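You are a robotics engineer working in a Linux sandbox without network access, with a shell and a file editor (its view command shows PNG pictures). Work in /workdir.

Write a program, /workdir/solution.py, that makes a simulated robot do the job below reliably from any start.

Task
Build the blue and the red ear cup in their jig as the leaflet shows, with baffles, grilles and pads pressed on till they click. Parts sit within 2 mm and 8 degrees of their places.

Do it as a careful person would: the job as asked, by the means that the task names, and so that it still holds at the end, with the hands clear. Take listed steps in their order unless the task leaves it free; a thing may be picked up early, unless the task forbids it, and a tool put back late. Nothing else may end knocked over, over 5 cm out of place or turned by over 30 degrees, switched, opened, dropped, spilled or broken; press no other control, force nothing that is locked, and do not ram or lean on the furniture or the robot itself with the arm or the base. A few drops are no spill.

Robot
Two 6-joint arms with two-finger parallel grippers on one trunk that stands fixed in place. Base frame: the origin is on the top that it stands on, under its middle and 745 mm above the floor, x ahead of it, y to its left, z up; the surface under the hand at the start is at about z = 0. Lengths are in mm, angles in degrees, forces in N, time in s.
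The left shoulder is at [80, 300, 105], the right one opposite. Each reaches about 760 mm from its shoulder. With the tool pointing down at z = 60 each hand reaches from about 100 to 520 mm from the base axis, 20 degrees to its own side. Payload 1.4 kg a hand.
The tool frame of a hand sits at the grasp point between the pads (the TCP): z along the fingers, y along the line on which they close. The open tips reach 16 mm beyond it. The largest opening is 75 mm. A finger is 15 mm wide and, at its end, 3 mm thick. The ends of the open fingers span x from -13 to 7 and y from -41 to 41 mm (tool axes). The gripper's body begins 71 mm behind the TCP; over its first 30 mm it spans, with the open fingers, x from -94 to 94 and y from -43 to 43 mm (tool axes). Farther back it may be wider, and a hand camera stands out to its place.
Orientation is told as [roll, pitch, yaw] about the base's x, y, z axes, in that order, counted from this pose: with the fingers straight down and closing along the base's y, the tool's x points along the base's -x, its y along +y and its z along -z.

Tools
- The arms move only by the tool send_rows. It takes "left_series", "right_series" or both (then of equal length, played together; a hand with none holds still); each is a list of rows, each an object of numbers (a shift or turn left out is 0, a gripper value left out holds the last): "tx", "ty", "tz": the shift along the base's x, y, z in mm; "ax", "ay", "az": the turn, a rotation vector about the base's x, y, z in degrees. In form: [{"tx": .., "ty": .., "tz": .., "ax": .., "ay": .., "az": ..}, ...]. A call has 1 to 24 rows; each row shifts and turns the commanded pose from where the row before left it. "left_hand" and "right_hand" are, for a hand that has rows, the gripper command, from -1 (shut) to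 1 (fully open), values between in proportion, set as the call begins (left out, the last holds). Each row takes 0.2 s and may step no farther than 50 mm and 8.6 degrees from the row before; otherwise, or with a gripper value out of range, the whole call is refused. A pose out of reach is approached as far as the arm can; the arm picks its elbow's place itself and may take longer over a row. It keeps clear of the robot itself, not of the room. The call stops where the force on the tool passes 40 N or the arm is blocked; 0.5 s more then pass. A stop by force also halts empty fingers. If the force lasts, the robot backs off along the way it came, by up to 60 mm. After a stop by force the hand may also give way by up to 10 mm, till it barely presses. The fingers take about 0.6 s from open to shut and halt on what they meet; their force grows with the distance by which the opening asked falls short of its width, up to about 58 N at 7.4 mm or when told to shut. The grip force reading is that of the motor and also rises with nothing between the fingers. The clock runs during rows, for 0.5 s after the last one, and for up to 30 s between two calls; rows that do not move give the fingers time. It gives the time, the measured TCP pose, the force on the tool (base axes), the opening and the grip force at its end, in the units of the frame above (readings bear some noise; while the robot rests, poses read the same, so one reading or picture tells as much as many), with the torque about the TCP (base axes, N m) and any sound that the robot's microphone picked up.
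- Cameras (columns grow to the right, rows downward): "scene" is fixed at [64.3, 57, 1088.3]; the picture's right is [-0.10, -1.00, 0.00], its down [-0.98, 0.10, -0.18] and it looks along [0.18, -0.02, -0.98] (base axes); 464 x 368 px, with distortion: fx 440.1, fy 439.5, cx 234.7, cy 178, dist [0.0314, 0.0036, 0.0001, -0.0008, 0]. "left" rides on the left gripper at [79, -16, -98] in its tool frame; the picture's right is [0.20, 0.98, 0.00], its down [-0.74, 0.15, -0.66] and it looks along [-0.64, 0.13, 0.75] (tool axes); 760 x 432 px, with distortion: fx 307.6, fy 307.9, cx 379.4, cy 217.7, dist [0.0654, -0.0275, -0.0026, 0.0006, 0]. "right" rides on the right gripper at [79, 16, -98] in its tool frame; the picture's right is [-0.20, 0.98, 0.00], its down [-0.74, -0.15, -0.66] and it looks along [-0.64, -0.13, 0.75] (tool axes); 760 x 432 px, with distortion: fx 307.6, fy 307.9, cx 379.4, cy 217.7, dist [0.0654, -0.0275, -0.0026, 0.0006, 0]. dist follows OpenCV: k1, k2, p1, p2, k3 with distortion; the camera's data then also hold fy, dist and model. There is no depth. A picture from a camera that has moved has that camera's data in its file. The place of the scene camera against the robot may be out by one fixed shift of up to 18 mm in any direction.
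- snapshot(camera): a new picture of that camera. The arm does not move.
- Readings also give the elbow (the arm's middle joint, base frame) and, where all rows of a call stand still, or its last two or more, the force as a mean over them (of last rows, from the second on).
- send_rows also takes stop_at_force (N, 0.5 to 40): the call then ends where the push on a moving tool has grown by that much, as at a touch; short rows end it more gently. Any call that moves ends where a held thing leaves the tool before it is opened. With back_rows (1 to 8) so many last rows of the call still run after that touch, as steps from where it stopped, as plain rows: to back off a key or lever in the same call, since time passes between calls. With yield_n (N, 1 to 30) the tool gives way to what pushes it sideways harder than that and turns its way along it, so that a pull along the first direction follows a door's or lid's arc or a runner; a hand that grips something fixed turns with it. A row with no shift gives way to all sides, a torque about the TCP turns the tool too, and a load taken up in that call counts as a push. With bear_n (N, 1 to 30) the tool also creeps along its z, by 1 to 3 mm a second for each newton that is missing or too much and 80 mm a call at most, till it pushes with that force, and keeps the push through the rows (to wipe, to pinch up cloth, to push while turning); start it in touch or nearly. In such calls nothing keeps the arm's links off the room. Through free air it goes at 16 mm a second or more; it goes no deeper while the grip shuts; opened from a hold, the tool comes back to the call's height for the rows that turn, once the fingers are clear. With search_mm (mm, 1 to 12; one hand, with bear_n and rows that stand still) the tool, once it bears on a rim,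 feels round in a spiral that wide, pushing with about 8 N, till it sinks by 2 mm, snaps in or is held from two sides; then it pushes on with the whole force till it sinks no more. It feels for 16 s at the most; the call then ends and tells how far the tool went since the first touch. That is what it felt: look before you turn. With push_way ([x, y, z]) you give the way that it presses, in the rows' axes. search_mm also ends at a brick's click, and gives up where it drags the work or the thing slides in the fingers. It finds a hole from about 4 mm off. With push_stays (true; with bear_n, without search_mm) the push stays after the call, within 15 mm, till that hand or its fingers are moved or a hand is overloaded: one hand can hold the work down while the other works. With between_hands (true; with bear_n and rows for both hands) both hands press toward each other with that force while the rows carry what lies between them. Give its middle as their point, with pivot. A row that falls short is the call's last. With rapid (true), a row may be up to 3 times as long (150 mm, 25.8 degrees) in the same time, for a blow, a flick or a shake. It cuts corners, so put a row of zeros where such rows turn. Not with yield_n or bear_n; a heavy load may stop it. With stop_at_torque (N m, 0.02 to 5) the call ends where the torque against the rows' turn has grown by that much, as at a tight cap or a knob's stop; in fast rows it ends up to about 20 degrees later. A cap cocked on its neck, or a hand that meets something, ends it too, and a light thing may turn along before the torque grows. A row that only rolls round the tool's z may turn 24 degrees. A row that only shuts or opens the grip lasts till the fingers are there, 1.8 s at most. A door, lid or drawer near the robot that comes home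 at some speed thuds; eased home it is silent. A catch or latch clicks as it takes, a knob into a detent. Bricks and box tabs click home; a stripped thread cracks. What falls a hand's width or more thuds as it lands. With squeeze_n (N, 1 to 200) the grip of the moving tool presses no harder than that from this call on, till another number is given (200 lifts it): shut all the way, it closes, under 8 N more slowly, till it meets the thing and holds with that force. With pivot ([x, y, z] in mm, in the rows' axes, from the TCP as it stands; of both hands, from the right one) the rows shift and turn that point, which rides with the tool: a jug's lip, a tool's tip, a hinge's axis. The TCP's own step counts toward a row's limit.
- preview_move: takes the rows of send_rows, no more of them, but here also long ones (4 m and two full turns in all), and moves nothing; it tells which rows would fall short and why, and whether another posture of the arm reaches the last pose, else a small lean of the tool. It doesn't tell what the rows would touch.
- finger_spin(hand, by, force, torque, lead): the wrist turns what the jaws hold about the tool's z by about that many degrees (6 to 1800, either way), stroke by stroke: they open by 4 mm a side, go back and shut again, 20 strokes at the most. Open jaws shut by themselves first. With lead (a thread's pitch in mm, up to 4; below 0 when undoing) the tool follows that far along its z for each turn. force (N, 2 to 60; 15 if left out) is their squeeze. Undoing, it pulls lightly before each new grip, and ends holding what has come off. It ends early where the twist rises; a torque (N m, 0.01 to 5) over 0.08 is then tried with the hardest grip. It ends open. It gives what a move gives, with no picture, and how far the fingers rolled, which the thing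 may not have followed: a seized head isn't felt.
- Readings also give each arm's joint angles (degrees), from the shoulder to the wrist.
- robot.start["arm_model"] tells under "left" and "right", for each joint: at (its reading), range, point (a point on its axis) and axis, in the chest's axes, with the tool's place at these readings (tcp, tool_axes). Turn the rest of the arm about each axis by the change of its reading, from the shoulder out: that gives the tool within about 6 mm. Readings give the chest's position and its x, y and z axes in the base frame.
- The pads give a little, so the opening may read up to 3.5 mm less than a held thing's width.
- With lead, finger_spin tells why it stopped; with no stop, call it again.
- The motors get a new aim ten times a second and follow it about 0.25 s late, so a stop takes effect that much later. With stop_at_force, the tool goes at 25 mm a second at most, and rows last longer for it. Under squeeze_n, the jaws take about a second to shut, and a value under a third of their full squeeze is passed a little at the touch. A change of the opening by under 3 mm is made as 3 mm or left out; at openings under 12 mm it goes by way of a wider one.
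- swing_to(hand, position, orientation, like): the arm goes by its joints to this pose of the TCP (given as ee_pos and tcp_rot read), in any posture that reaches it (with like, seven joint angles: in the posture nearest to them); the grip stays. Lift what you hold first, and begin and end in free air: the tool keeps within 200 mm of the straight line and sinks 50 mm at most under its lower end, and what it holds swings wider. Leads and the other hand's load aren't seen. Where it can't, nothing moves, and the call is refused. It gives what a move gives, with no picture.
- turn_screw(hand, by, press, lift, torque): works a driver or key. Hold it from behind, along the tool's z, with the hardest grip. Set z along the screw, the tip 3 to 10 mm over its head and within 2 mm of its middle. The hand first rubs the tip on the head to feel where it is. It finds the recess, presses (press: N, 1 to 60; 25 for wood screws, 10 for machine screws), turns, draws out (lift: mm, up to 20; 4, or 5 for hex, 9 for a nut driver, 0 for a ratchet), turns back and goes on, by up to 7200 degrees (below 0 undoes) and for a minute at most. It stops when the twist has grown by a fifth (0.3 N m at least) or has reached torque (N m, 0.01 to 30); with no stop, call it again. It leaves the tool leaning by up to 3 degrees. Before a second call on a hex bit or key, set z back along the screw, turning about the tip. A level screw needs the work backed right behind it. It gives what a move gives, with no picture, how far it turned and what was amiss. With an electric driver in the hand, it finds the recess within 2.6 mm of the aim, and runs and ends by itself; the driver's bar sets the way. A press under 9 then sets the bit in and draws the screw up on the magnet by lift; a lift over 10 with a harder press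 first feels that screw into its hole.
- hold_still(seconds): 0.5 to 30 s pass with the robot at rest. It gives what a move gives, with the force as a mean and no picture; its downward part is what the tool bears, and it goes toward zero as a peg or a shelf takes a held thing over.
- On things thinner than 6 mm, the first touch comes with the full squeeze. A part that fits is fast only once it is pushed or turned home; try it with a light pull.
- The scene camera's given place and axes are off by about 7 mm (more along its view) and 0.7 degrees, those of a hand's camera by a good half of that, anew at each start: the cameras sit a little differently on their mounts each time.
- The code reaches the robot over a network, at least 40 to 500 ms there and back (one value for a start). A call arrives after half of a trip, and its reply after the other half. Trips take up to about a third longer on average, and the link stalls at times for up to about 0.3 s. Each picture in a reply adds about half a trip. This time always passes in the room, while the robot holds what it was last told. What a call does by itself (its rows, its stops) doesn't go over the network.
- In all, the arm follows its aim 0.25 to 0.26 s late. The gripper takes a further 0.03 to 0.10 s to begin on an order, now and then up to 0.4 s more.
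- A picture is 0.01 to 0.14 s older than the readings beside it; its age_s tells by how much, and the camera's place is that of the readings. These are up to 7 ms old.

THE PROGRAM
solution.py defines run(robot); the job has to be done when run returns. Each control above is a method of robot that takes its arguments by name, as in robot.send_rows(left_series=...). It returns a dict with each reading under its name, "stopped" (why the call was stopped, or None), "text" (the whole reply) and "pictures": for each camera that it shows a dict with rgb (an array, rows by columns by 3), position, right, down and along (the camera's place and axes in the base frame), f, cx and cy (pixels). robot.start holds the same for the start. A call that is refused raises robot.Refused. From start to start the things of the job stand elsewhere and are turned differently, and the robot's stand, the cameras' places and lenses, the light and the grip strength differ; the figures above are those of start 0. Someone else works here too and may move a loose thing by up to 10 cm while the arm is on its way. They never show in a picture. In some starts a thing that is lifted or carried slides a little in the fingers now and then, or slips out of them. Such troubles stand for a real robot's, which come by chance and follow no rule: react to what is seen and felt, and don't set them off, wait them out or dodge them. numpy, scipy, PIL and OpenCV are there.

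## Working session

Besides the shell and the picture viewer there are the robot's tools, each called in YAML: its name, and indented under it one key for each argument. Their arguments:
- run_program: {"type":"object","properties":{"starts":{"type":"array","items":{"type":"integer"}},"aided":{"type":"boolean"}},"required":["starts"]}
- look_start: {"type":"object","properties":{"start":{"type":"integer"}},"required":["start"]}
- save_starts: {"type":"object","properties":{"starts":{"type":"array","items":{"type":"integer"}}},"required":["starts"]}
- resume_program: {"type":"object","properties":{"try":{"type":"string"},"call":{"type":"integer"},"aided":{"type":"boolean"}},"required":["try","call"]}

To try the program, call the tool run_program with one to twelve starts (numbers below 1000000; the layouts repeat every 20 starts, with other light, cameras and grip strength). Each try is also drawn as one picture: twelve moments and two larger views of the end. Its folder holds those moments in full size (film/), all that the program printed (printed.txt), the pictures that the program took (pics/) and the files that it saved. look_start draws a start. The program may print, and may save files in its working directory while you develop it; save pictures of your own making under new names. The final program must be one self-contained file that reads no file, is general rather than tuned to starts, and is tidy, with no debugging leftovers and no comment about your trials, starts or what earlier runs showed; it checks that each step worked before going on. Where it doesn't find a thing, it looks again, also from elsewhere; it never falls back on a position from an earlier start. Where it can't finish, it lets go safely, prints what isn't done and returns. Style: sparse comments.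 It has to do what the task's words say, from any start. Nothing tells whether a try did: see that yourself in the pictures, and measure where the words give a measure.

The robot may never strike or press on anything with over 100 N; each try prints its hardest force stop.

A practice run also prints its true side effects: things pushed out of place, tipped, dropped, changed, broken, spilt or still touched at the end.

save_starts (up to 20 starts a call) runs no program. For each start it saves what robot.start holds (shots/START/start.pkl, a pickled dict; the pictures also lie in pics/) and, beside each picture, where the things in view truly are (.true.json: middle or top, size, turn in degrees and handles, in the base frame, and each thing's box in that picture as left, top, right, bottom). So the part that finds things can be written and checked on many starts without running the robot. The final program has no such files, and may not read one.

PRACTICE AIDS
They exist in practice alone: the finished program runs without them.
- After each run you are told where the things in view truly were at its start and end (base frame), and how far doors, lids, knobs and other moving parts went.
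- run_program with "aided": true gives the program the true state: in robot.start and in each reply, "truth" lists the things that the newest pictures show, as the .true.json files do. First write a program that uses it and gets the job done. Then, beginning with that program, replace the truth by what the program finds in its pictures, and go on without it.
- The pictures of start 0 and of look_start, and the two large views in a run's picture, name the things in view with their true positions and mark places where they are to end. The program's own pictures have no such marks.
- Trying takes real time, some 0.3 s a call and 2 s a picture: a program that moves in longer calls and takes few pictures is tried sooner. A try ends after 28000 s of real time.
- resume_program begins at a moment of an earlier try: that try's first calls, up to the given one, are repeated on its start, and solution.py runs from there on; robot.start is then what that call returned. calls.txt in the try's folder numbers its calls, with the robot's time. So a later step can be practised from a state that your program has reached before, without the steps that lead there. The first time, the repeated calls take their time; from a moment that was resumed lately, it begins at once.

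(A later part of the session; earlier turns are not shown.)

run_program:
  starts: [142,143,144,145,146,147,148,149,150,151,152,153]
  aided: false

```text
start 142: the program ran to its end; ended at 1168 s after 1013 calls; force stops 0; side effects: none; picture: runs/053_start142/film.png
truly, at the start (base frame, mm): cup shell middle [400.0, 428.0, 12.0], turned 16.0 degrees; lamp lens middle [465.0, -130.0, 5.0], turned 83.0 degrees; round lamp board middle [229.0, 399.0, 7.0], turned -12.0 degrees; speaker driver middle [437.0, 37.0, 6.0], turned -153.0 degrees; cup shell middle [171.0, -287.0, 12.0], turned -80.0 degrees; lamp lens middle [475.0, -212.0, 5.0], turned -151.0 degrees; round lamp board middle [468.0, -451.0, 7.0], turned -99.0 degrees; speaker driver middle [322.0, -133.0, 14.0], turned -149.0 degrees; baffle ring middle [399.0, 310.0, 18.0], turned -90.0 degrees; speaker grille middle [397.0, 181.0, 10.0], turned -92.0 degrees; ear pad middle [211.0, -23.0, 8.0], turned 59.0 degrees; baffle ring middle [399.0, -380.0, 18.0], turned -90.0 degrees; speaker grille middle [317.0, -385.0, 16.0], turned -90.0 degrees; ear pad middle [291.0, -229.0, 14.0], turned 126.0 degrees; small pad carton middle [657.0, 445.0, 50.0], turned -92.0 degrees; leaflet middle [611.0, -54.0, 133.0], turned -92.0 degrees
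truly, at the end (base frame, mm): cup shell middle [297.0, 18.0, 20.0], turned -49.0 degrees; cup shell middle [296.0, -87.0, 20.0], turned -10.0 degrees; speaker driver middle [296.0, -87.0, 36.0], turned 179.0 degrees; baffle ring middle [297.0, 18.0, 33.0], turned -140.0 degrees; speaker grille middle [297.0, 18.0, 41.0], turned -127.0 degrees; ear pad middle [297.0, 18.0, 46.0], turned 82.0 degrees; baffle ring middle [296.0, -87.0, 33.0], turned -35.0 degrees; speaker grille middle [296.0, -87.0, 41.0], turned -33.0 degrees; ear pad middle [296.0, -87.0, 46.0], turned 168.0 degrees; small pad carton middle [657.0, 445.0, 50.0], turned -92.0 degrees; small driver carton middle [657.0, -505.0, 50.0], turned -95.0 degrees
Both cups are built.

start 143: the program ran to its end; ended at 1089 s after 907 calls; force stops 0; side effects: none; picture: runs/053_start143/film.png
truly, at the start (base frame, mm): cup shell middle [127.0, 149.0, 12.0], turned 44.0 degrees; lamp lens middle [392.0, 460.0, 5.0], turned 14.0 degrees; round lamp board middle [163.0, -17.0, 7.0], turned -100.0 degrees; speaker driver middle [415.0, 26.0, 6.0], turned 36.0 degrees; cup shell middle [440.0, -70.0, 12.0], turned -174.0 degrees; lamp lens middle [96.0, -122.0, 5.0], turned -168.0 degrees; round lamp board middle [448.0, -135.0, 7.0], turned -159.0 degrees; speaker driver middle [357.0, -67.0, 6.0], turned -108.0 degrees; baffle ring middle [399.0, 360.0, 18.0], turned -90.0 degrees; speaker grille middle [317.0, 365.0, 16.0], turned -90.0 degrees; ear pad middle [372.0, 249.0, 14.0], turned -155.0 degrees; baffle ring middle [400.0, -331.0, 18.0], turned -95.0 degrees; speaker grille middle [315.0, -267.0, 12.0], turned -84.0 degrees; ear pad middle [600.0, -214.0, 8.0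], turned -29.0 degrees; leaflet middle [622.0, 74.0, 133.0], turned -94.0 degrees; small driver carton middle [657.0, -455.0, 50.0], turned -95.0 degrees
truly, at the end (base frame, mm): cup shell middle [296.0, 68.0, 20.0], turned -2.0 degrees; cup shell middle [297.0, -38.0, 20.0], turned 158.0 degrees; baffle ring middle [296.0, 68.0, 33.0], turned -150.0 degrees; speaker grille middle [296.0, 68.0, 41.0], turned -148.0 degrees; ear pad middle [296.0, 68.0, 46.0], turned 173.0 degrees; baffle ring middle [297.0, -38.0, 33.0], turned -48.0 degrees; speaker grille middle [297.0, -38.0, 41.0], turned -111.0 degrees; ear pad middle [297.0, -38.0, 46.0], turned -12.0 degrees; small driver carton middle [657.0, -455.0, 50.0], turned -95.0 degrees; small pad carton middle [657.0, 495.0, 50.0], turned -92.0 degrees
Trying again: there is no clear way to a free place
Both cups are built.

start 144: the program ran to its end; ended at 913 s after 829 calls; force stops 0; side effects: none; picture: runs/053_start144/film.png
truly, at the start (base frame, mm): cup shell middle [419.0, 285.0, 18.0], turned -146.0 degrees; lamp lens middle [195.0, 476.0, 5.0], turned -136.0 degrees; speaker driver middle [426.0, 79.0, 6.0], turned 145.0 degrees; cup shell middle [505.0, -350.0, 12.0], turned 104.0 degrees; speaker driver middle [360.0, -133.0, 12.0], turned 147.0 degrees; baffle ring middle [399.0, 411.0, 18.0], turned -87.0 degrees; speaker grille middle [317.0, 415.0, 16.0], turned -90.0 degrees; ear pad middle [424.0, 169.0, 8.0], turned -165.0 degrees; baffle ring middle [399.0, -280.0, 18.0], turned -90.0 degrees; speaker grille middle [347.0, -212.0, 10.0], turned -85.0 degrees; ear pad middle [174.0, -283.0, 8.0], turned -88.0 degrees; small driver carton middle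 [657.0, -405.0, 50.0], turned -95.0 degrees; leaflet middle [613.0, -43.0, 133.0], turned -86.0 degrees; small pad carton middle [657.0, 545.0, 50.0], turned -92.0 degrees
truly, at the end (base frame, mm): cup shell middle [297.0, 118.0, 20.0], turned 177.0 degrees; cup shell middle [296.0, 13.0, 20.0], turned -114.0 degrees; baffle ring middle [297.0, 118.0, 33.0], turned -140.0 degrees; speaker grille middle [297.0, 118.0, 41.0], turned -142.0 degrees; ear pad middle [297.0, 118.0, 46.0], turned -127.0 degrees; baffle ring middle [296.0, 13.0, 33.0], turned -38.0 degrees; speaker grille middle [296.0, 13.0, 41.0], turned -49.0 degrees; ear pad middle [296.0, 13.0, 46.0], turned -70.0 degrees; small driver carton middle [657.0, -405.0, 50.0], turned -95.0 degrees
Both cups are built.

start 145: the program ran to its end; ended at 1298 s after 1000 calls; force stops 0; side effects: none; picture: runs/053_start145/film.png
truly, at the start (base frame, mm): cup shell middle [572.0, 313.0, 12.0], turned -57.0 degrees; lamp lens middle [210.0, 97.0, 5.0], turned -33.0 degrees; round lamp board middle [466.0, 206.0, 7.0], turned -140.0 degrees; speaker driver middle [286.0, 61.0, 14.0], turned -159.0 degrees; cup shell middle [287.0, -120.0, 18.0], turned 118.0 degrees; round lamp board middle [259.0, -21.0, 15.0], turned 90.0 degrees; speaker driver middle [470.0, 42.0, 6.0], turned -160.0 degrees; baffle ring middle [399.0, 410.0, 18.0], turned -90.0 degrees; speaker grille middle [374.0, 316.0, 10.0], turned -101.0 degrees; ear pad middle [438.0, 126.0, 8.0], turned 63.0 degrees; baffle ring middle [399.0, -280.0, 18.0], turned -90.0 degrees; speaker grille middle [317.0, -285.0, 16.0], turned -90.0 degrees; ear pad middle [179.0, -159.0, 8.0], turned 80.0 degrees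; small driver carton middle [657.0, -405.0, 50.0], turned -95.0 degrees; leaflet middle [627.0, 26.0, 133.0], turned -92.0 degrees; small pad carton middle [657.0, 545.0, 50.0], turned -92.0 degrees
truly, at the end (base frame, mm): cup shell middle [297.0, 117.0, 20.0], turned 12.0 degrees; cup shell middle [297.0, 12.0, 20.0], turned 124.0 degrees; baffle ring middle [297.0, 117.0, 33.0], turned -142.0 degrees; speaker grille middle [297.0, 117.0, 41.0], turned -138.0 degrees; ear pad middle [297.0, 117.0, 46.0], turned 56.0 degrees; baffle ring middle [297.0, 12.0, 33.0], turned -38.0 degrees; speaker grille middle [297.0, 12.0, 41.0], turned -41.0 degrees; ear pad middle [297.0, 12.0, 46.0], turned 29.0 degrees; small driver carton middle [657.0, -405.0, 50.0], turned -95.0 degrees
Trying again: a driver is not where it was
Both cups are built.

start 146: the program ran to its end; ended at 1170 s after 899 calls; force stops 0; side effects: none; picture: runs/053_start146/film.png
truly, at the start (base frame, mm): cup shell middle [436.0, -60.0, 12.0], turned 65.0 degrees; lamp lens middle [350.0, 365.0, 5.0], turned -68.0 degrees; round lamp board middle [133.0, 183.0, 7.0], turned 55.0 degrees; speaker driver middle [200.0, -48.0, 6.0], turned 8.0 degrees; cup shell middle [437.0, -174.0, 12.0], turned -123.0 degrees; lamp lens middle [251.0, -47.0, 13.0], turned -127.0 degrees; round lamp board middle [297.0, -100.0, 15.0], turned -156.0 degrees; speaker driver middle [373.0, -305.0, 12.0], turned 157.0 degrees; baffle ring middle [399.0, 260.0, 18.0], turned -90.0 degrees; speaker grille middle [317.0, 265.0, 16.0], turned -90.0 degrees; ear pad middle [338.0, 119.0, 14.0], turned 171.0 degrees; baffle ring middle [399.0, -430.0, 18.0], turned -90.0 degrees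; speaker grille middle [317.0, -435.0, 16.0], turned -90.0 degrees; ear pad middle [167.0, -222.0, 8.0], turned -26.0 degrees; small pad carton middle [657.0, 395.0, 50.0], turned -92.0 degrees; leaflet middle [605.0, -6.0, 133.0], turned -87.0 degrees
truly, at the end (base frame, mm): cup shell middle [296.0, -33.0, 20.0], turned 36.0 degrees; cup shell middle [296.0, -138.0, 20.0], turned -163.0 degrees; baffle ring middle [296.0, -33.0, 33.0], turned -143.0 degrees; speaker grille middle [296.0, -33.0, 41.0], turned -146.0 degrees; ear pad middle [296.0, -33.0, 46.0], turned 148.0 degrees; baffle ring middle [296.0, -138.0, 33.0], turned -41.0 degrees; speaker grille middle [296.0, -138.0, 41.0], turned -26.0 degrees; ear pad middle [296.0, -138.0, 46.0], turned 23.0 degrees; small pad carton middle [657.0, 395.0, 50.0], turned -92.0 degrees
Both cups are built.

start 147: the program ran to its end; ended at 1071 s after 878 calls; force stops 0; side effects: none; picture: runs/053_start147/film.png
truly, at the start (base frame, mm): cup shell middle [462.0, 224.0, 15.0], turned -27.0 degrees; lamp lens middle [391.0, 20.0, 5.0], turned -7.0 degrees; round lamp board middle [432.0, 119.0, 7.0], turned 48.0 degrees; speaker driver middle [255.0, 180.0, 9.0], turned -82.0 degrees; cup shell middle [245.0, -89.0, 12.0], turned -146.0 degrees; lamp lens middle [469.0, -129.0, 5.0], turned 105.0 degrees; round lamp board middle [173.0, -214.0, 7.0], turned -18.0 degrees; speaker driver middle [417.0, -59.0, 6.0], turned 140.0 degrees; baffle ring middle [398.0, 409.0, 18.0], turned -88.0 degrees; speaker grille middle [317.0, 415.0, 16.0], turned -90.0 degrees; ear pad middle [423.0, 317.0, 14.0], turned 16.0 degrees; baffle ring middle [399.0, -280.0, 18.0], turned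 -90.0 degrees; speaker grille middle [379.0, -199.0, 10.0], turned -117.0 degrees; ear pad middle [195.0, 50.0, 8.0], turned 81.0 degrees; small driver carton middle [657.0, -405.0, 50.0], turned -95.0 degrees; leaflet middle [618.0, 26.0, 133.0], turned -91.0 degrees
truly, at the end (base frame, mm): cup shell middle [296.0, 118.0, 20.0], turned 43.0 degrees; cup shell middle [297.0, 12.0, 20.0], turned -139.0 degrees; baffle ring middle [296.0, 118.0, 33.0], turned -140.0 degrees; speaker grille middle [296.0, 118.0, 41.0], turned -151.0 degrees; ear pad middle [296.0, 118.0, 46.0], turned -22.0 degrees; baffle ring middle [297.0, 12.0, 33.0], turned -39.0 degrees; speaker grille middle [297.0, 12.0, 41.0], turned -81.0 degrees; ear pad middle [297.0, 12.0, 46.0], turned 90.0 degrees; small driver carton middle [657.0, -405.0, 50.0], turned -95.0 degrees
Both cups are built.

start 148: the program ran to its end; ended at 1390 s after 841 calls; force stops 0; side effects: none; picture: runs/053_start148/film.png
truly, at the start (base frame, mm): cup shell middle [327.0, 128.0, 18.0], turned 141.0 degrees; lamp lens middle [492.0, 223.0, 5.0], turned -112.0 degrees; round lamp board middle [430.0, 96.0, 7.0], turned -139.0 degrees; speaker driver middle [440.0, -42.0, 6.0], turned 110.0 degrees; cup shell middle [446.0, -158.0, 17.0], turned -164.0 degrees; lamp lens middle [271.0, 26.0, 13.0], turned 72.0 degrees; round lamp board middle [426.0, 16.0, 7.0], turned 177.0 degrees; speaker driver middle [202.0, -1.0, 6.0], turned -105.0 degrees; baffle ring middle [399.0, 360.0, 18.0], turned -90.0 degrees; speaker grille middle [363.0, 282.0, 10.0], turned -119.0 degrees; ear pad middle [115.0, 61.0, 8.0], turned 109.0 degrees; baffle ring middle [399.0, -330.0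, 18.0], turned -90.0 degrees; speaker grille middle [317.0, -335.0, 16.0], turned -90.0 degrees; ear pad middle [262.0, -144.0, 12.0], turned 9.0 degrees; small driver carton middle [657.0, -455.0, 50.0], turned -95.0 degrees; small pad carton middle [657.0, 495.0, 50.0], turned -92.0 degrees
truly, at the end (base frame, mm): cup shell middle [297.0, 68.0, 20.0], turned 168.0 degrees; cup shell middle [296.0, -37.0, 20.0], turned -114.0 degrees; baffle ring middle [297.0, 68.0, 33.0], turned -150.0 degrees; speaker grille middle [297.0, 68.0, 41.0], turned -163.0 degrees; ear pad middle [297.0, 68.0, 46.0], turned 139.0 degrees; baffle ring middle [296.0, -37.0, 33.0], turned -44.0 degrees; speaker grille middle [296.0, -37.0, 41.0], turned -11.0 degrees; ear pad middle [296.0, -37.0, 46.0], turned 36.0 degrees; small driver carton middle [657.0, -455.0, 50.0], turned -95.0 degrees; small pad carton middle [657.0, 495.0, 50.0], turned -92.0 degrees
Trying again: there is no clear way to a lens
Trying again: a lens is not where it was
Both cups are built.

start 149: the program ran to its end; ended at 1290 s after 1060 calls; force stops 0; side effects: none; picture: runs/053_start149/film.png
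truly, at the start (base frame, mm): cup shell middle [364.0, 336.0, 18.0], turned 55.0 degrees; lamp lens middle [429.0, 133.0, 5.0], turned -83.0 degrees; round lamp board middle [487.0, 478.0, 7.0], turned 23.0 degrees; speaker driver middle [293.0, 227.0, 11.0], turned -138.0 degrees; cup shell middle [237.0, -290.0, 12.0], turned -28.0 degrees; lamp lens middle [219.0, -44.0, 5.0], turned -111.0 degrees; round lamp board middle [131.0, -111.0, 7.0], turned 3.0 degrees; speaker driver middle [379.0, -360.0, 6.0], turned -52.0 degrees; baffle ring middle [399.0, 460.0, 18.0], turned -90.0 degrees; speaker grille middle [317.0, 465.0, 16.0], turned -90.0 degrees; ear pad middle [183.0, 291.0, 8.0], turned 68.0 degrees; baffle ring middle [399.0, -230.0, 18.0], turned -90.0 degrees; speaker grille middle [317.0, -235.0, 16.0], turned -90.0 degrees; ear pad middle [364.0, 39.0, 13.0], turned 2.0 degrees; leaflet middle [587.0, 175.0, 133.0], turned -85.0 degrees; small driver carton middle [657.0, -355.0, 50.0], turned -95.0 degrees
truly, at the end (base frame, mm): cup shell middle [297.0, 167.0, 20.0], turned 11.0 degrees; cup shell middle [296.0, 63.0, 20.0], turned -32.0 degrees; baffle ring middle [297.0, 167.0, 33.0], turned -149.0 degrees; speaker grille middle [297.0, 167.0, 41.0], turned -164.0 degrees; ear pad middle [297.0, 167.0, 46.0], turned 97.0 degrees; baffle ring middle [296.0, 63.0, 33.0], turned -48.0 degrees; speaker grille middle [296.0, 63.0, 41.0], turned -50.0 degrees; ear pad middle [296.0, 63.0, 46.0], turned -28.0 degrees; small driver carton middle [657.0, -355.0, 50.0], turned -95.0 degrees; leaflet middle [587.0, 175.0, 133.0], turned -85.0 degrees
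Trying again: there is no clear way to a board
Both cups are built.

start 150: the program ran to its end; ended at 1233 s after 973 calls; force stops 0; side effects: none; picture: runs/053_start150/film.png
truly, at the start (base frame, mm): cup shell middle [423.0, -84.0, 12.0], turned -97.0 degrees; lamp lens middle [239.0, 118.0, 5.0], turned -173.0 degrees; round lamp board middle [327.0, -34.0, 15.0], turned 133.0 degrees; speaker driver middle [223.0, 396.0, 6.0], turned -177.0 degrees; cup shell middle [336.0, -278.0, 18.0], turned 26.0 degrees; lamp lens middle [311.0, 26.0, 13.0], turned 46.0 degrees; round lamp board middle [255.0, -274.0, 7.0], turned 111.0 degrees; speaker driver middle [343.0, -117.0, 14.0], turned -71.0 degrees; baffle ring middle [399.0, 310.0, 18.0], turned -90.0 degrees; speaker grille middle [399.0, 237.0, 10.0], turned -96.0 degrees; ear pad middle [410.0, 9.0, 8.0], turned -137.0 degrees; baffle ring middle [399.0, -380.0, 18.0], turned -90.0 degrees; speaker grille middle [317.0, -385.0, 16.0], turned -90.0 degrees; ear pad middle [323.0, -520.0, 8.0], turned 120.0 degrees; leaflet middle [593.0, -59.0, 133.0], turned -88.0 degrees; small pad carton middle [657.0, 445.0, 50.0], turned -92.0 degrees
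truly, at the end (base frame, mm): cup shell middle [296.0, 18.0, 20.0], turned -45.0 degrees; cup shell middle [296.0, -88.0, 20.0], turned 70.0 degrees; baffle ring middle [296.0, 18.0, 33.0], turned -139.0 degrees; speaker grille middle [296.0, 18.0, 41.0], turned -131.0 degrees; ear pad middle [296.0, 18.0, 46.0], turned -127.0 degrees; baffle ring middle [296.0, -88.0, 33.0], turned -33.0 degrees; speaker grille middle [296.0, -88.0, 41.0], turned -21.0 degrees; ear pad middle [296.0, -88.0, 46.0], turned -168.0 degrees; small pad carton middle [657.0, 445.0, 50.0], turned -92.0 degrees; small driver carton middle [657.0, -505.0, 50.0], turned -95.0 degrees
Both cups are built.

start 151: the program ran to its end; ended at 1009 s after 903 calls; force stops 0; side effects: none; picture: runs/053_start151/film.png
truly, at the start (base frame, mm): cup shell middle [422.0, 87.0, 12.0], turned 37.0 degrees; lamp lens middle [267.0, 453.0, 8.0], turned -11.0 degrees; speaker driver middle [239.0, 129.0, 10.0], turned 141.0 degrees; cup shell middle [517.0, -268.0, 12.0], turned 2.0 degrees; lamp lens middle [432.0, -356.0, 5.0], turned 1.0 degrees; round lamp board middle [216.0, -342.0, 7.0], turned 143.0 degrees; speaker driver middle [261.0, -15.0, 14.0], turned 76.0 degrees; baffle ring middle [399.0, 410.0, 18.0], turned -90.0 degrees; speaker grille middle [317.0, 415.0, 16.0], turned -90.0 degrees; ear pad middle [354.0, 320.0, 14.0], turned 13.0 degrees; baffle ring middle [399.0, -280.0, 18.0], turned -90.0 degrees; speaker grille middle [317.0, -285.0, 16.0], turned -90.0 degrees; ear pad middle [326.0, -149.0, 14.0], turned 103.0 degrees; small driver carton middle [657.0, -405.0, 50.0], turned -95.0 degrees; leaflet middle [589.0, 40.0, 133.0], turned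 -92.0 degrees; small pad carton middle [657.0, 545.0, 50.0], turned -92.0 degrees
truly, at the end (base frame, mm): cup shell middle [297.0, 117.0, 20.0], turned 74.0 degrees; cup shell middle [296.0, 12.0, 20.0], turned 69.0 degrees; baffle ring middle [297.0, 117.0, 33.0], turned -141.0 degrees; speaker grille middle [297.0, 117.0, 41.0], turned -157.0 degrees; ear pad middle [297.0, 117.0, 46.0], turned -41.0 degrees; baffle ring middle [296.0, 12.0, 33.0], turned -38.0 degrees; speaker grille middle [296.0, 12.0, 41.0], turned -35.0 degrees; ear pad middle [296.0, 12.0, 46.0], turned 125.0 degrees; small driver carton middle [657.0, -405.0, 50.0], turned -95.0 degrees
Both cups are built.

start 152: the program ran to its end; ended at 1204 s after 936 calls; force stops 0; side effects: none; picture: runs/053_start152/film.png
truly, at the start (base frame, mm): cup shell middle [538.0, 175.0, 12.0], turned -63.0 degrees; lamp lens middle [432.0, -164.0, 5.0], turned 166.0 degrees; round lamp board middle [388.0, -62.0, 7.0], turned -103.0 degrees; speaker driver middle [438.0, 312.0, 6.0], turned 163.0 degrees; cup shell middle [351.0, -376.0, 18.0], turned 8.0 degrees; lamp lens middle [416.0, -240.0, 5.0], turned 29.0 degrees; round lamp board middle [384.0, -182.0, 7.0], turned 80.0 degrees; speaker driver middle [288.0, -133.0, 14.0], turned 18.0 degrees; baffle ring middle [399.0, 210.0, 18.0], turned -90.0 degrees; baffle ring middle [399.0, -480.0, 18.0], turned -90.0 degrees; speaker grille middle [317.0, -485.0, 16.0], turned -90.0 degrees; ear pad middle [507.0, -405.0, 8.0], turned -63.0 degrees; small pad carton middle [657.0, 345.0, 50.0], turned -92.0 degrees; leaflet middle [617.0, -96.0, 133.0], turned -88.0 degrees; small driver carton middle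 [657.0, -605.0, 50.0], turned -95.0 degrees
truly, at the end (base frame, mm): cup shell middle [297.0, -83.0, 20.0], turned -120.0 degrees; cup shell middle [296.0, -187.0, 20.0], turned 47.0 degrees; baffle ring middle [297.0, -83.0, 33.0], turned -131.0 degrees; speaker grille middle [297.0, -83.0, 41.0], turned -157.0 degrees; ear pad middle [297.0, -83.0, 46.0], turned -126.0 degrees; baffle ring middle [296.0, -187.0, 33.0], turned -35.0 degrees; speaker grille middle [296.0, -187.0, 41.0], turned -17.0 degrees; ear pad middle [296.0, -187.0, 46.0], turned -23.0 degrees
Trying again: a lens is not where it was
Trying again: there is no clear way to a pad
Both cups are built.

start 153: the program ran to its end; ended at 1247 s after 921 calls; force stops 0; side effects: none; picture: runs/053_start153/film.png
truly, at the start (base frame, mm): cup shell middle [199.0, 376.0, 12.0], turned 88.0 degrees; lamp lens middle [403.0, -12.0, 5.0], turned 2.0 degrees; round lamp board middle [288.0, -70.0, 15.0], turned -14.0 degrees; speaker driver middle [262.0, 186.0, 9.0], turned 9.0 degrees; cup shell middle [587.0, -249.0, 12.0], turned 85.0 degrees; lamp lens middle [313.0, 155.0, 11.0], turned 83.0 degrees; round lamp board middle [440.0, -125.0, 7.0], turned 72.0 degrees; speaker driver middle [514.0, -206.0, 6.0], turned 154.0 degrees; baffle ring middle [399.0, 310.0, 18.0], turned -90.0 degrees; speaker grille middle [317.0, 315.0, 16.0], turned -90.0 degrees; ear pad middle [430.0, 49.0, 8.0], turned 94.0 degrees; baffle ring middle [399.0, -380.0, 18.0], turned -90.0 degrees; speaker grille middle [317.0, -385.0, 16.0], turned -90.0 degrees; ear pad middle [425.0, -508.0, 8.0], turned -119.0 degrees; leaflet middle [600.0, 71.0, 133.0], turned -96.0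 degrees; small pad carton middle [657.0, 445.0, 50.0], turned -92.0 degrees
truly, at the end (base frame, mm): cup shell middle [297.0, 18.0, 20.0], turned 85.0 degrees; cup shell middle [297.0, -87.0, 20.0], turned 127.0 degrees; baffle ring middle [297.0, 18.0, 33.0], turned -138.0 degrees; speaker grille middle [297.0, 18.0, 41.0], turned -134.0 degrees; ear pad middle [297.0, 18.0, 46.0], turned 134.0 degrees; baffle ring middle [297.0, -87.0, 33.0], turned -35.0 degrees; speaker grille middle [297.0, -87.0, 41.0], turned -37.0 degrees; ear pad middle [297.0, -87.0, 46.0], turned -48.0 degrees; small pad carton middle [657.0, 445.0, 50.0], turned -92.0 degrees; small driver carton middle [657.0, -505.0, 50.0], turned -95.0 degrees
Both cups are built.
```

```bash
cd /workdir && md5sum solution.py dev/solution_v2.py && cat dev/hidden.py && ls runs/053_start142 && ls runs/053_start142/pics | wc -l
```

```text
7203f3b6a44e7b6686a96b3da7b40f5e  solution.py
7203f3b6a44e7b6686a96b3da7b40f5e  dev/solution_v2.py
"""the last picture of each insertion in unaided tries, cropped round the cup"""
import sys,glob,os,json,pickle; sys.path.insert(0,'/workdir/dev')
import devtools as D, numpy as np, cv2
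m=D.load()
def mount(side):
    s=1 if side=='left' else -1
    return m.frame(m.nearest_rotation(np.array([[.2*s,.98,0],[-.74,.15*s,-.66],[-.64,.13*s,.75]]).T),(79,-16*s,-98))
JIG={0:(296,-35),1:(297,-85),2:(296,-35),3:(297,15),4:(296,65),5:(296,65),6:(296,-85),7:(296,65),8:(296,15),9:(297,115),10:(296,-35),11:(297,65),12:(296,-135),13:(296,-36),14:(296,-35),15:(296,65),16:(296,-35),17:(246,65),18:(246,65),19:(296,-35)}
rows=[]; moments={}
for run in sorted(sum((glob.glob(f'/workdir/runs/{p}*') for p in sys.argv[2:]),[])):
    n=int(run.split('start')[-1]); jx,jy=JIG[n%20]; groups=[]
    for f in sorted(glob.glob(run+'/pics/*_[lr]*.json'),key=lambda f:int(os.path.basename(f).split('_')[0])):
        d=json.load(open(f)); side=f.split('_')[-1][:-5]; cam=m.camera_frame(d); tip=m.apply(cam@m.inverse(mount(side)),[0,0,16])
        for c,y in m.NEST_Y.items():
            if np.hypot(tip[0]-jx,tip[1]-jy-y)<28 and tip[2]<100:
                if not groups or groups[-1][0]!=c: groups.append((c,[]))
                groups[-1][1].append((f,d,cam))
    ims=[]
    for g in range(-12,-4):
        c,pics=groups[g]; f,d,cam=pics[-1]; im=cv2.imread(f[:-5]+'.png')[...,::-1]
        q=m.apply(m.inverse(cam),[jx,jy+m.NEST_Y[c],25]); px=q[:2]/q[2]*d['f']+[d['cx'],d['cy']]
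        r,g_,b=np.moveaxis(np.float32(im)/(np.float32(im).sum(-1,keepdims=True)+15),-1,0)
        mask=(b-r>.15)&(b>g_) if c=='blue' else r-g_>.25
        yy,xx=np.nonzero(mask)
        for rad in (110,85):
            k=np.hypot(xx-px[0],yy-px[1])<rad
            if k.sum()>50: px=np.array([xx[k].mean(),yy[k].mean()])
        size,h=150,78; k=size/2/h
        crop=cv2.warpAffine(np.ascontiguousarray(im),np.array([[k,0,size/2-k*px[0]],[0,k,size/2-k*px[1]]]),(size,size),flags=cv2.INTER_CUBIC)
        crop=((crop/255.)**.75*255).astype(np.uint8); call=os.path.basename(f).split('_')[0]
        cv2.putText(crop,f'{n} #{call}',(2,11),0,.4,(255,255,0),1); ims.append(crop)
        moments.setdefault(os.path.basename(run),[]).append(int(call))
    rows+=ims; print(os.path.basename(run),len(groups),moments[os.path.basename(run)])
D.sheet(rows,8,sys.argv[1])
calls.txt
film
film.png
pics
printed.txt
solution.py
374
```

View /workdir/runs/053_start142/film.png

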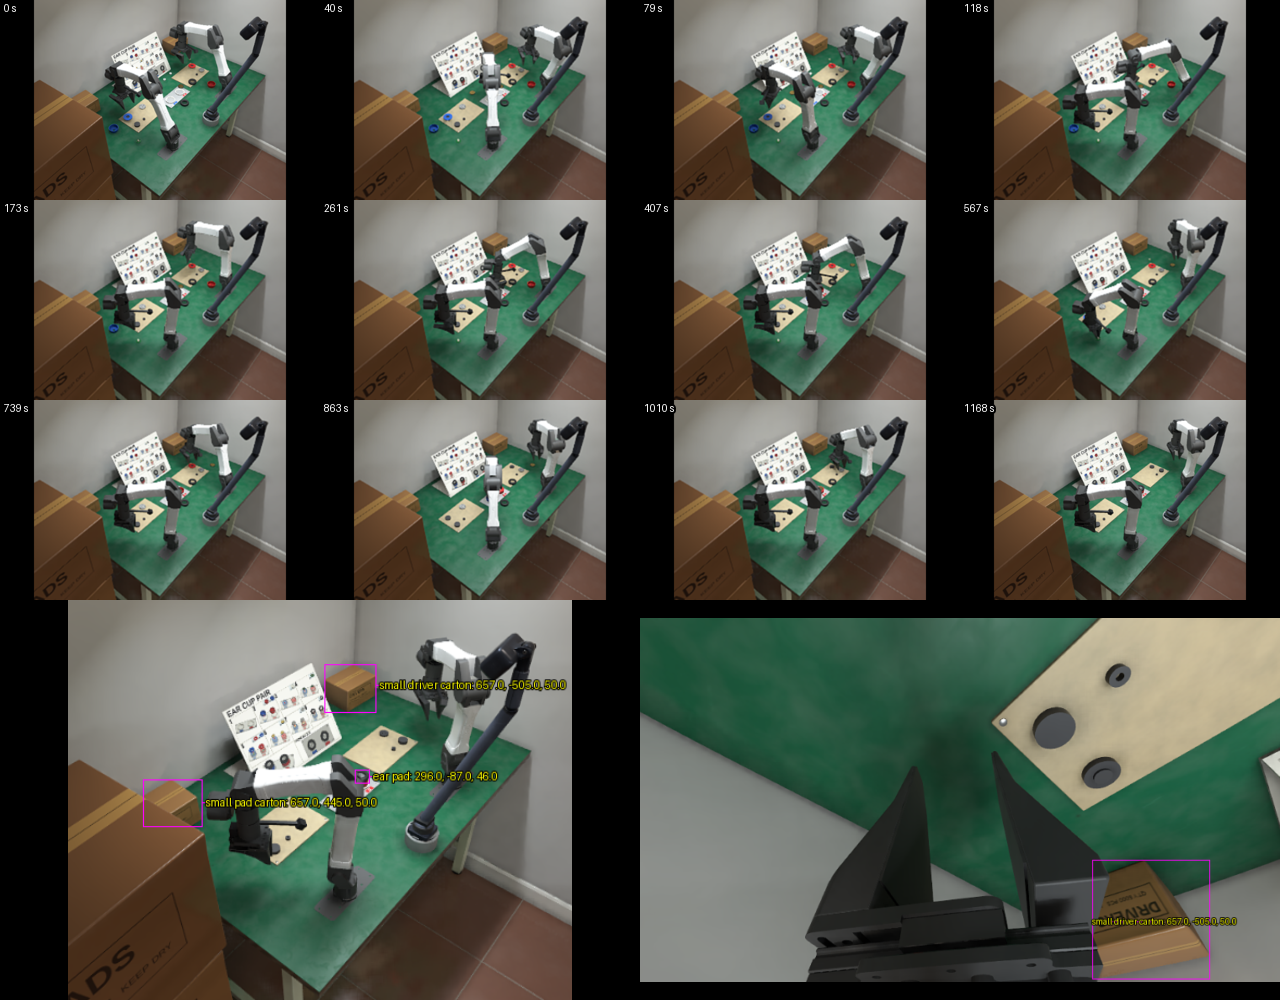

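```bash
cd /workdir && python dev/hidden.py /tmp/h053a.png 053_start142 053_start143 053_start144 053_start145 053_start146 053_start147 && python dev/hidden.py /tmp/h053b.png 053_start148 053_start149 053_start150 053_start151 053_start152 053_start153; for r in runs/053_*; do echo $r $(grep -c -i "snap\b\|click" $r/calls.txt) $(grep -c -i "thud\|left the tool" $r/calls.txt); done; sed -n 1,6p runs/053_start142/calls.txt | cut -c1-250
```

```text
053_start142 14 [520, 571, 631, 680, 721, 780, 836, 891]
053_start143 14 [309, 366, 416, 497, 558, 616, 676, 722]
053_start144 15 [303, 350, 400, 465, 511, 551, 598, 663]
053_start145 15 [491, 541, 589, 637, 685, 734, 804, 859]
053_start146 14 [352, 402, 466, 520, 568, 614, 668, 716]
053_start147 15 [307, 355, 407, 459, 506, 565, 617, 682]
053_start148 15 [346, 410, 458, 515, 560, 606, 655, 718]
053_start149 14 [402, 454, 525, 596, 646, 711, 775, 839]
053_start150 14 [436, 488, 565, 604, 652, 700, 758, 824]
053_start151 14 [383, 436, 483, 542, 585, 634, 693, 755]
053_start152 14 [331, 417, 459, 504, 580, 629, 712, 768]
053_start153 14 [366, 422, 484, 530, 582, 626, 686, 777]
runs/053_start142 0 0
runs/053_start143 0 0
runs/053_start144 0 0
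runs/053_start145 0 0
runs/053_start146 0 0
runs/053_start147 0 0
runs/053_start148 0 0
runs/053_start149 0 0
runs/053_start150 0 0
runs/053_start151 0 0
runs/053_start152 0 0
runs/053_start153 0 0
1 1.7 s send_rows
2 3.5 s send_rows
3 3.7 s preview_move
4 6.0 s send_rows
5 6.3 s preview_move
6 8.6 s send_rows
```

View /tmp/h053a.png

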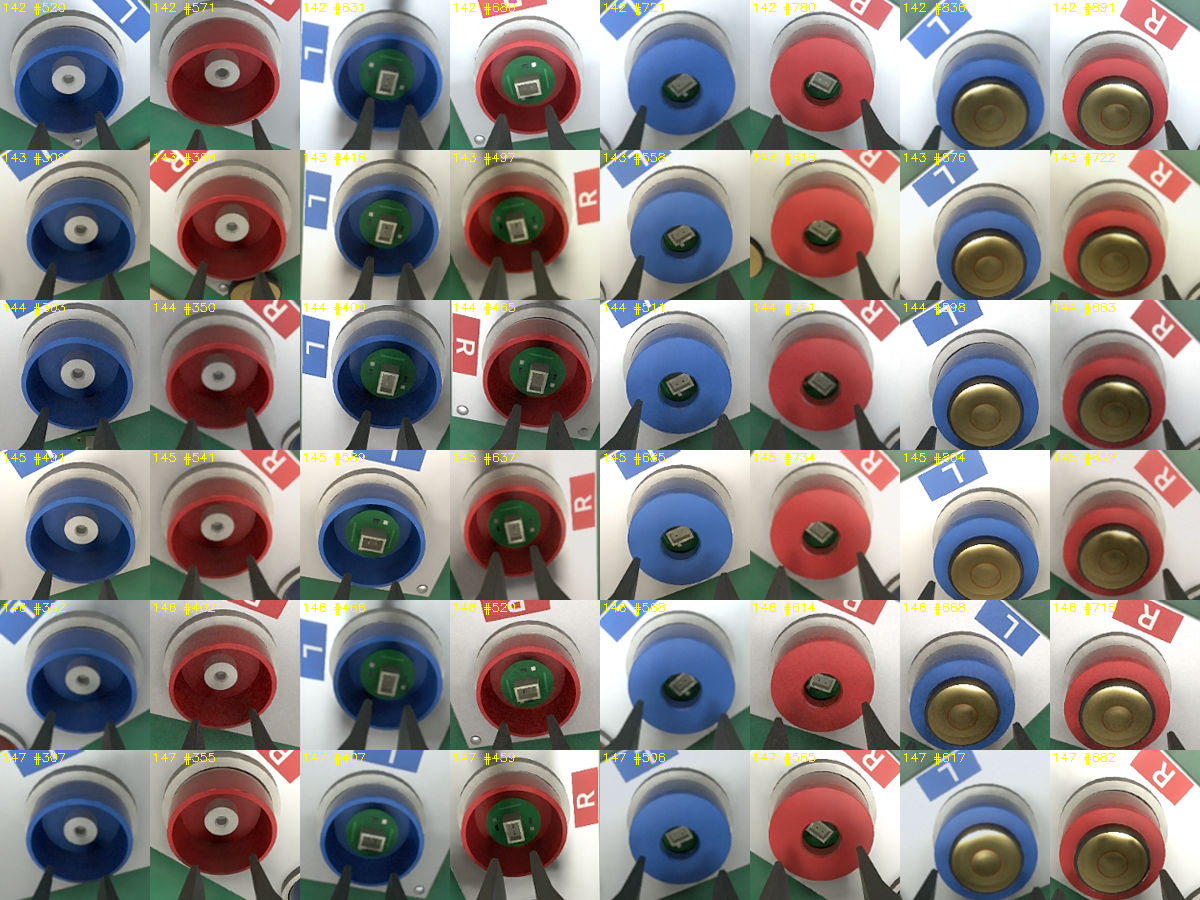

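View /tmp/h053b.png

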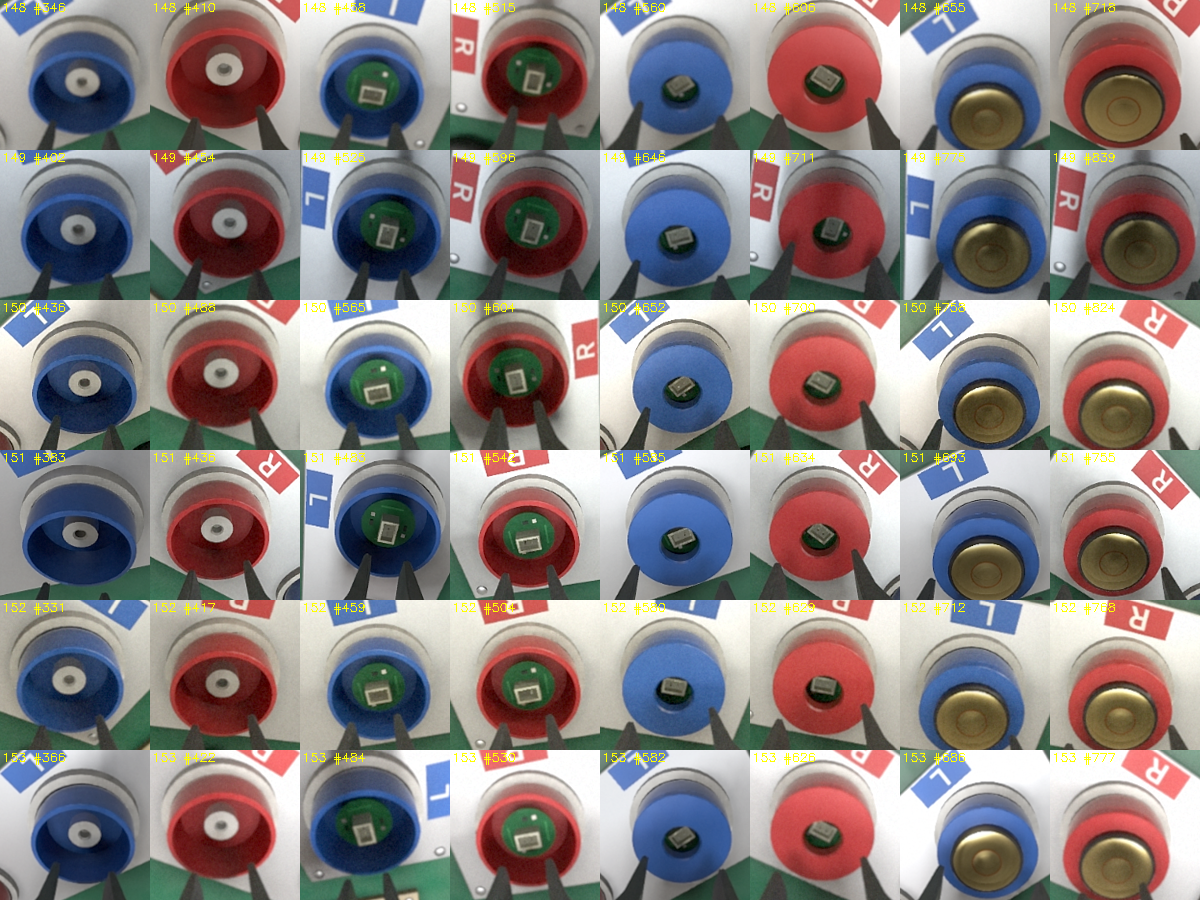

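```bash
cd /workdir && grep -n "snaps" solution.py; echo; sed -n '/def press/,/^    def [a-oq-z]/p' solution.py | head -70; echo ...; tail -75 solution.py; for r in runs/053_*; do cmp -s $r/solution.py solution.py && echo -n "same " || echo -n "DIFF "; done; echo; cat runs/053_*/printed.txt | sort | uniq -c
```

```text
155:        self.snaps, self.calibrated = 0, False
255:        self.snaps += any(line.startswith("heard") and ("snap" in line or "click" in line) for line in reply["text"].splitlines())
431:        data = self.listen(self.robot.snapshot(camera=self.side))["pictures"][self.side]
2011:    before = arm.snaps
2015:        if arm.snaps > before or arm.force[2] > 36 or arm.bear(force):
2017:    part.clicked |= arm.snaps > before and part.kind in CLICKING
2216:    snaps = move.arm.snaps
2219:    part.clicked = kind in CLICKING and move.arm.snaps > snaps

def press(bench, arm, part, colour, forces):
    """Presses on a part in the cup with growing force, till it clicks."""
    seat = seat_of(bench, colour, part.kind)
    R = hand_axes(arm.heading)
    tool = frame(R, np.r_[seat[:2, 3], part.pose[2, 3] + part.shape.height] - TIP * R[:, 2])
    arm.move(shifted(tool, max((arm.pose - tool)[2, 3], 8) * Z), pace=8, gap=PRESS_GAPS[part.kind], rest=2)
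    before = arm.snaps
    come_down(arm, shifted(tool, (2.5 + part.tilt / 4) * Z), 0.8, 1.3)
    arm.sink(9)
    for force in forces:
        if arm.snaps > before or arm.force[2] > 36 or arm.bear(force):
            break
    part.clicked |= arm.snaps > before and part.kind in CLICKING
    arm.bear(0, rows=3)
    arm.move(shifted(tool, 25 * Z), pace=8, rest=2)


def near_seat(bench, part, colour):
    miss = (part.pose - seat_of(bench, colour, part.kind))[:3, 3]
    return np.hypot(*miss[:2]) < 3 and abs(miss[2]) < 6 and part.tilt < 15


def send_home(bench, arm, part, colour, dropped_in):
    """Sees to it that a part that lies in the cup is home, and notes it."""
    seat, part.checked = seat_of(bench, colour, part.kind)[:3, 3], True
    home = seated(bench, arm, part, colour, int(dropped_in))

    def press_from(heading, forces):
        if heading is not None and hand_over(bench, arm, colour, heading):
            look_at_cup(bench, arm, colour)
        press(bench, arm, part, colour, forces)

    for forces in ((2, 4), (4, 8, 12)):
        if not home and near_seat(bench, part, colour):
            # One finger is to meet the high side first.
            press_from(np.degrees(np.arctan2(part.pose[1, 2], part.pose[0, 2])) + 90 if part.tilt > 2 else None, forces)
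            home = seated(bench, arm, part, colour, 0)
    if home and part.kind in CLICKING:
        for heading in (None, arm.heading + 70):
            if not part.clicked:
                press_from(heading, range(5, 41, 5))
        home = part.clicked and seated(bench, arm, part, colour, 2)
    if not home:
        part.pose = shifted(part.pose, max(seat[2] + 1 - part.pose[2, 3], 0) * Z)
        raise Trouble("a %s does not sit well in the %s cup" % (part.kind, colour))
    part.cup, part.pose = colour, levelled(part.pose, seat)
    if part.kind == "baffle":
        in_cup(bench, colour, "shell").shape = CLOSED_CUP
        bench.covered += [p for p in bench.parts if p.cup == colour and p.kind != "shell"]
        bench.parts = [p for p in bench.parts if p not in bench.covered]


# ---------------------------------------------------------------- the job

SURE, LIKELY = 0.58, 0.38  # how well a find agrees with the pictures


def built(bench):
    return [(part.kind, part.cup) for part in bench.parts + bench.covered if part.cup]


def needed(bench):
    """The (kind, colour) pairs of the parts that are not known yet."""
    wanted = [(kind, colour if kind in TINTED else None) for kind in SEATS for colour in NEST_Y]
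    for part in bench.parts + bench.covered:
        wanted.remove((part.kind, part.colour))
    return wanted


def take_stock(bench, pictures, least, middle=None):
...
    Insertion(bench, move.arm, colour, move.goal[:3, :3]).run()
    part.clicked = kind in CLICKING and move.arm.snaps > snaps
    if move.arm.distance_to(seat[:3, 3]) < 420:
        send_home(bench, move.arm, part, colour, True)
    else:
        bench.park(move.arm)


def clear_hands(bench):
    """Takes the hands up and empties them."""
    for arm in bench.arms:
        if arm.held:
            arm.held.pose = arm.pose @ arm.in_hand
            arm.fingers(0, rest=5 if gripping(arm) else 24)
            if arm.gap < 1.5:
                arm.held, arm.dropped = None, arm.held
            elif not gripping(arm):
                arm.width = arm.gap + 1.5
        if arm.dropped:
            lose(bench, arm.dropped)
            arm.dropped = None
            arm.fingers(arm.width + LET_GO, rest=4)
        if arm.pose[2, 3] < 70:
            arm.move(shifted(arm.pose, (75 - arm.pose[2, 3]) * Z), pace=8, rest=2)
        if arm.held:
            free_hand(bench, arm)


def survey(bench):
    for arm in bench.arms:
        if arm.pose[0, 3] > 330:
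            arm.move(shifted(arm.pose, [-130, 0, 35]))
    for arm in bench.arms:
        if not arm.calibrated:
            bench.park(bench.other(arm))
            get_bearings(bench, arm)
            bench.pictures += look_round(bench, arm)
            arm.calibrated = True
    bench.ground = Ground(bench.jig, bench.pictures)
    take_stock(bench, bench.pictures, LIKELY)
    if needed(bench):
        take_stock(bench, look_everywhere(bench), LIKELY)


def persist(bench, attempts, step, done):
    """Repeats a step till its aim is reached, clearing the hands after each mishap."""
    troubled = False
    for _ in range(attempts):
        if done():
            break
        try:
            if troubled:
                clear_hands(bench)
            troubled = False
            step()
        except (Trouble, bench.robot.Refused, ValueError) as trouble:
            print("Trying again:", trouble)
            troubled = True
    return done()


def withdraw(bench):
    clear_hands(bench)
    for arm in bench.arms:
        bench.park(arm)


def run(robot):
    bench = Bench(robot)
    steps = [(kind, colour) for kind in SEATS for colour in NEST_Y]
    if persist(bench, 3, lambda: survey(bench), lambda: bool(bench.parts)):
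        while steps and persist(bench, 14, lambda: advance(bench, *steps[0]), lambda: steps[0] in built(bench)):
            steps.pop(0)
    persist(bench, 3, lambda: withdraw(bench), lambda: all(arm.parked is arm.angles and not arm.held for arm in bench.arms))
    print("Not done: " + ", ".join("%s %s" % step[::-1] for step in steps) if steps else "Both cups are built.")
same same same same same same same same same same same same 
     12 Both cups are built.
      1 Trying again: a driver is not where it was
      2 Trying again: a lens is not where it was
      1 Trying again: there is no clear way to a board
      1 Trying again: there is no clear way to a free place
      1 Trying again: there is no clear way to a lens
      1 Trying again: there is no clear way to a pad
```

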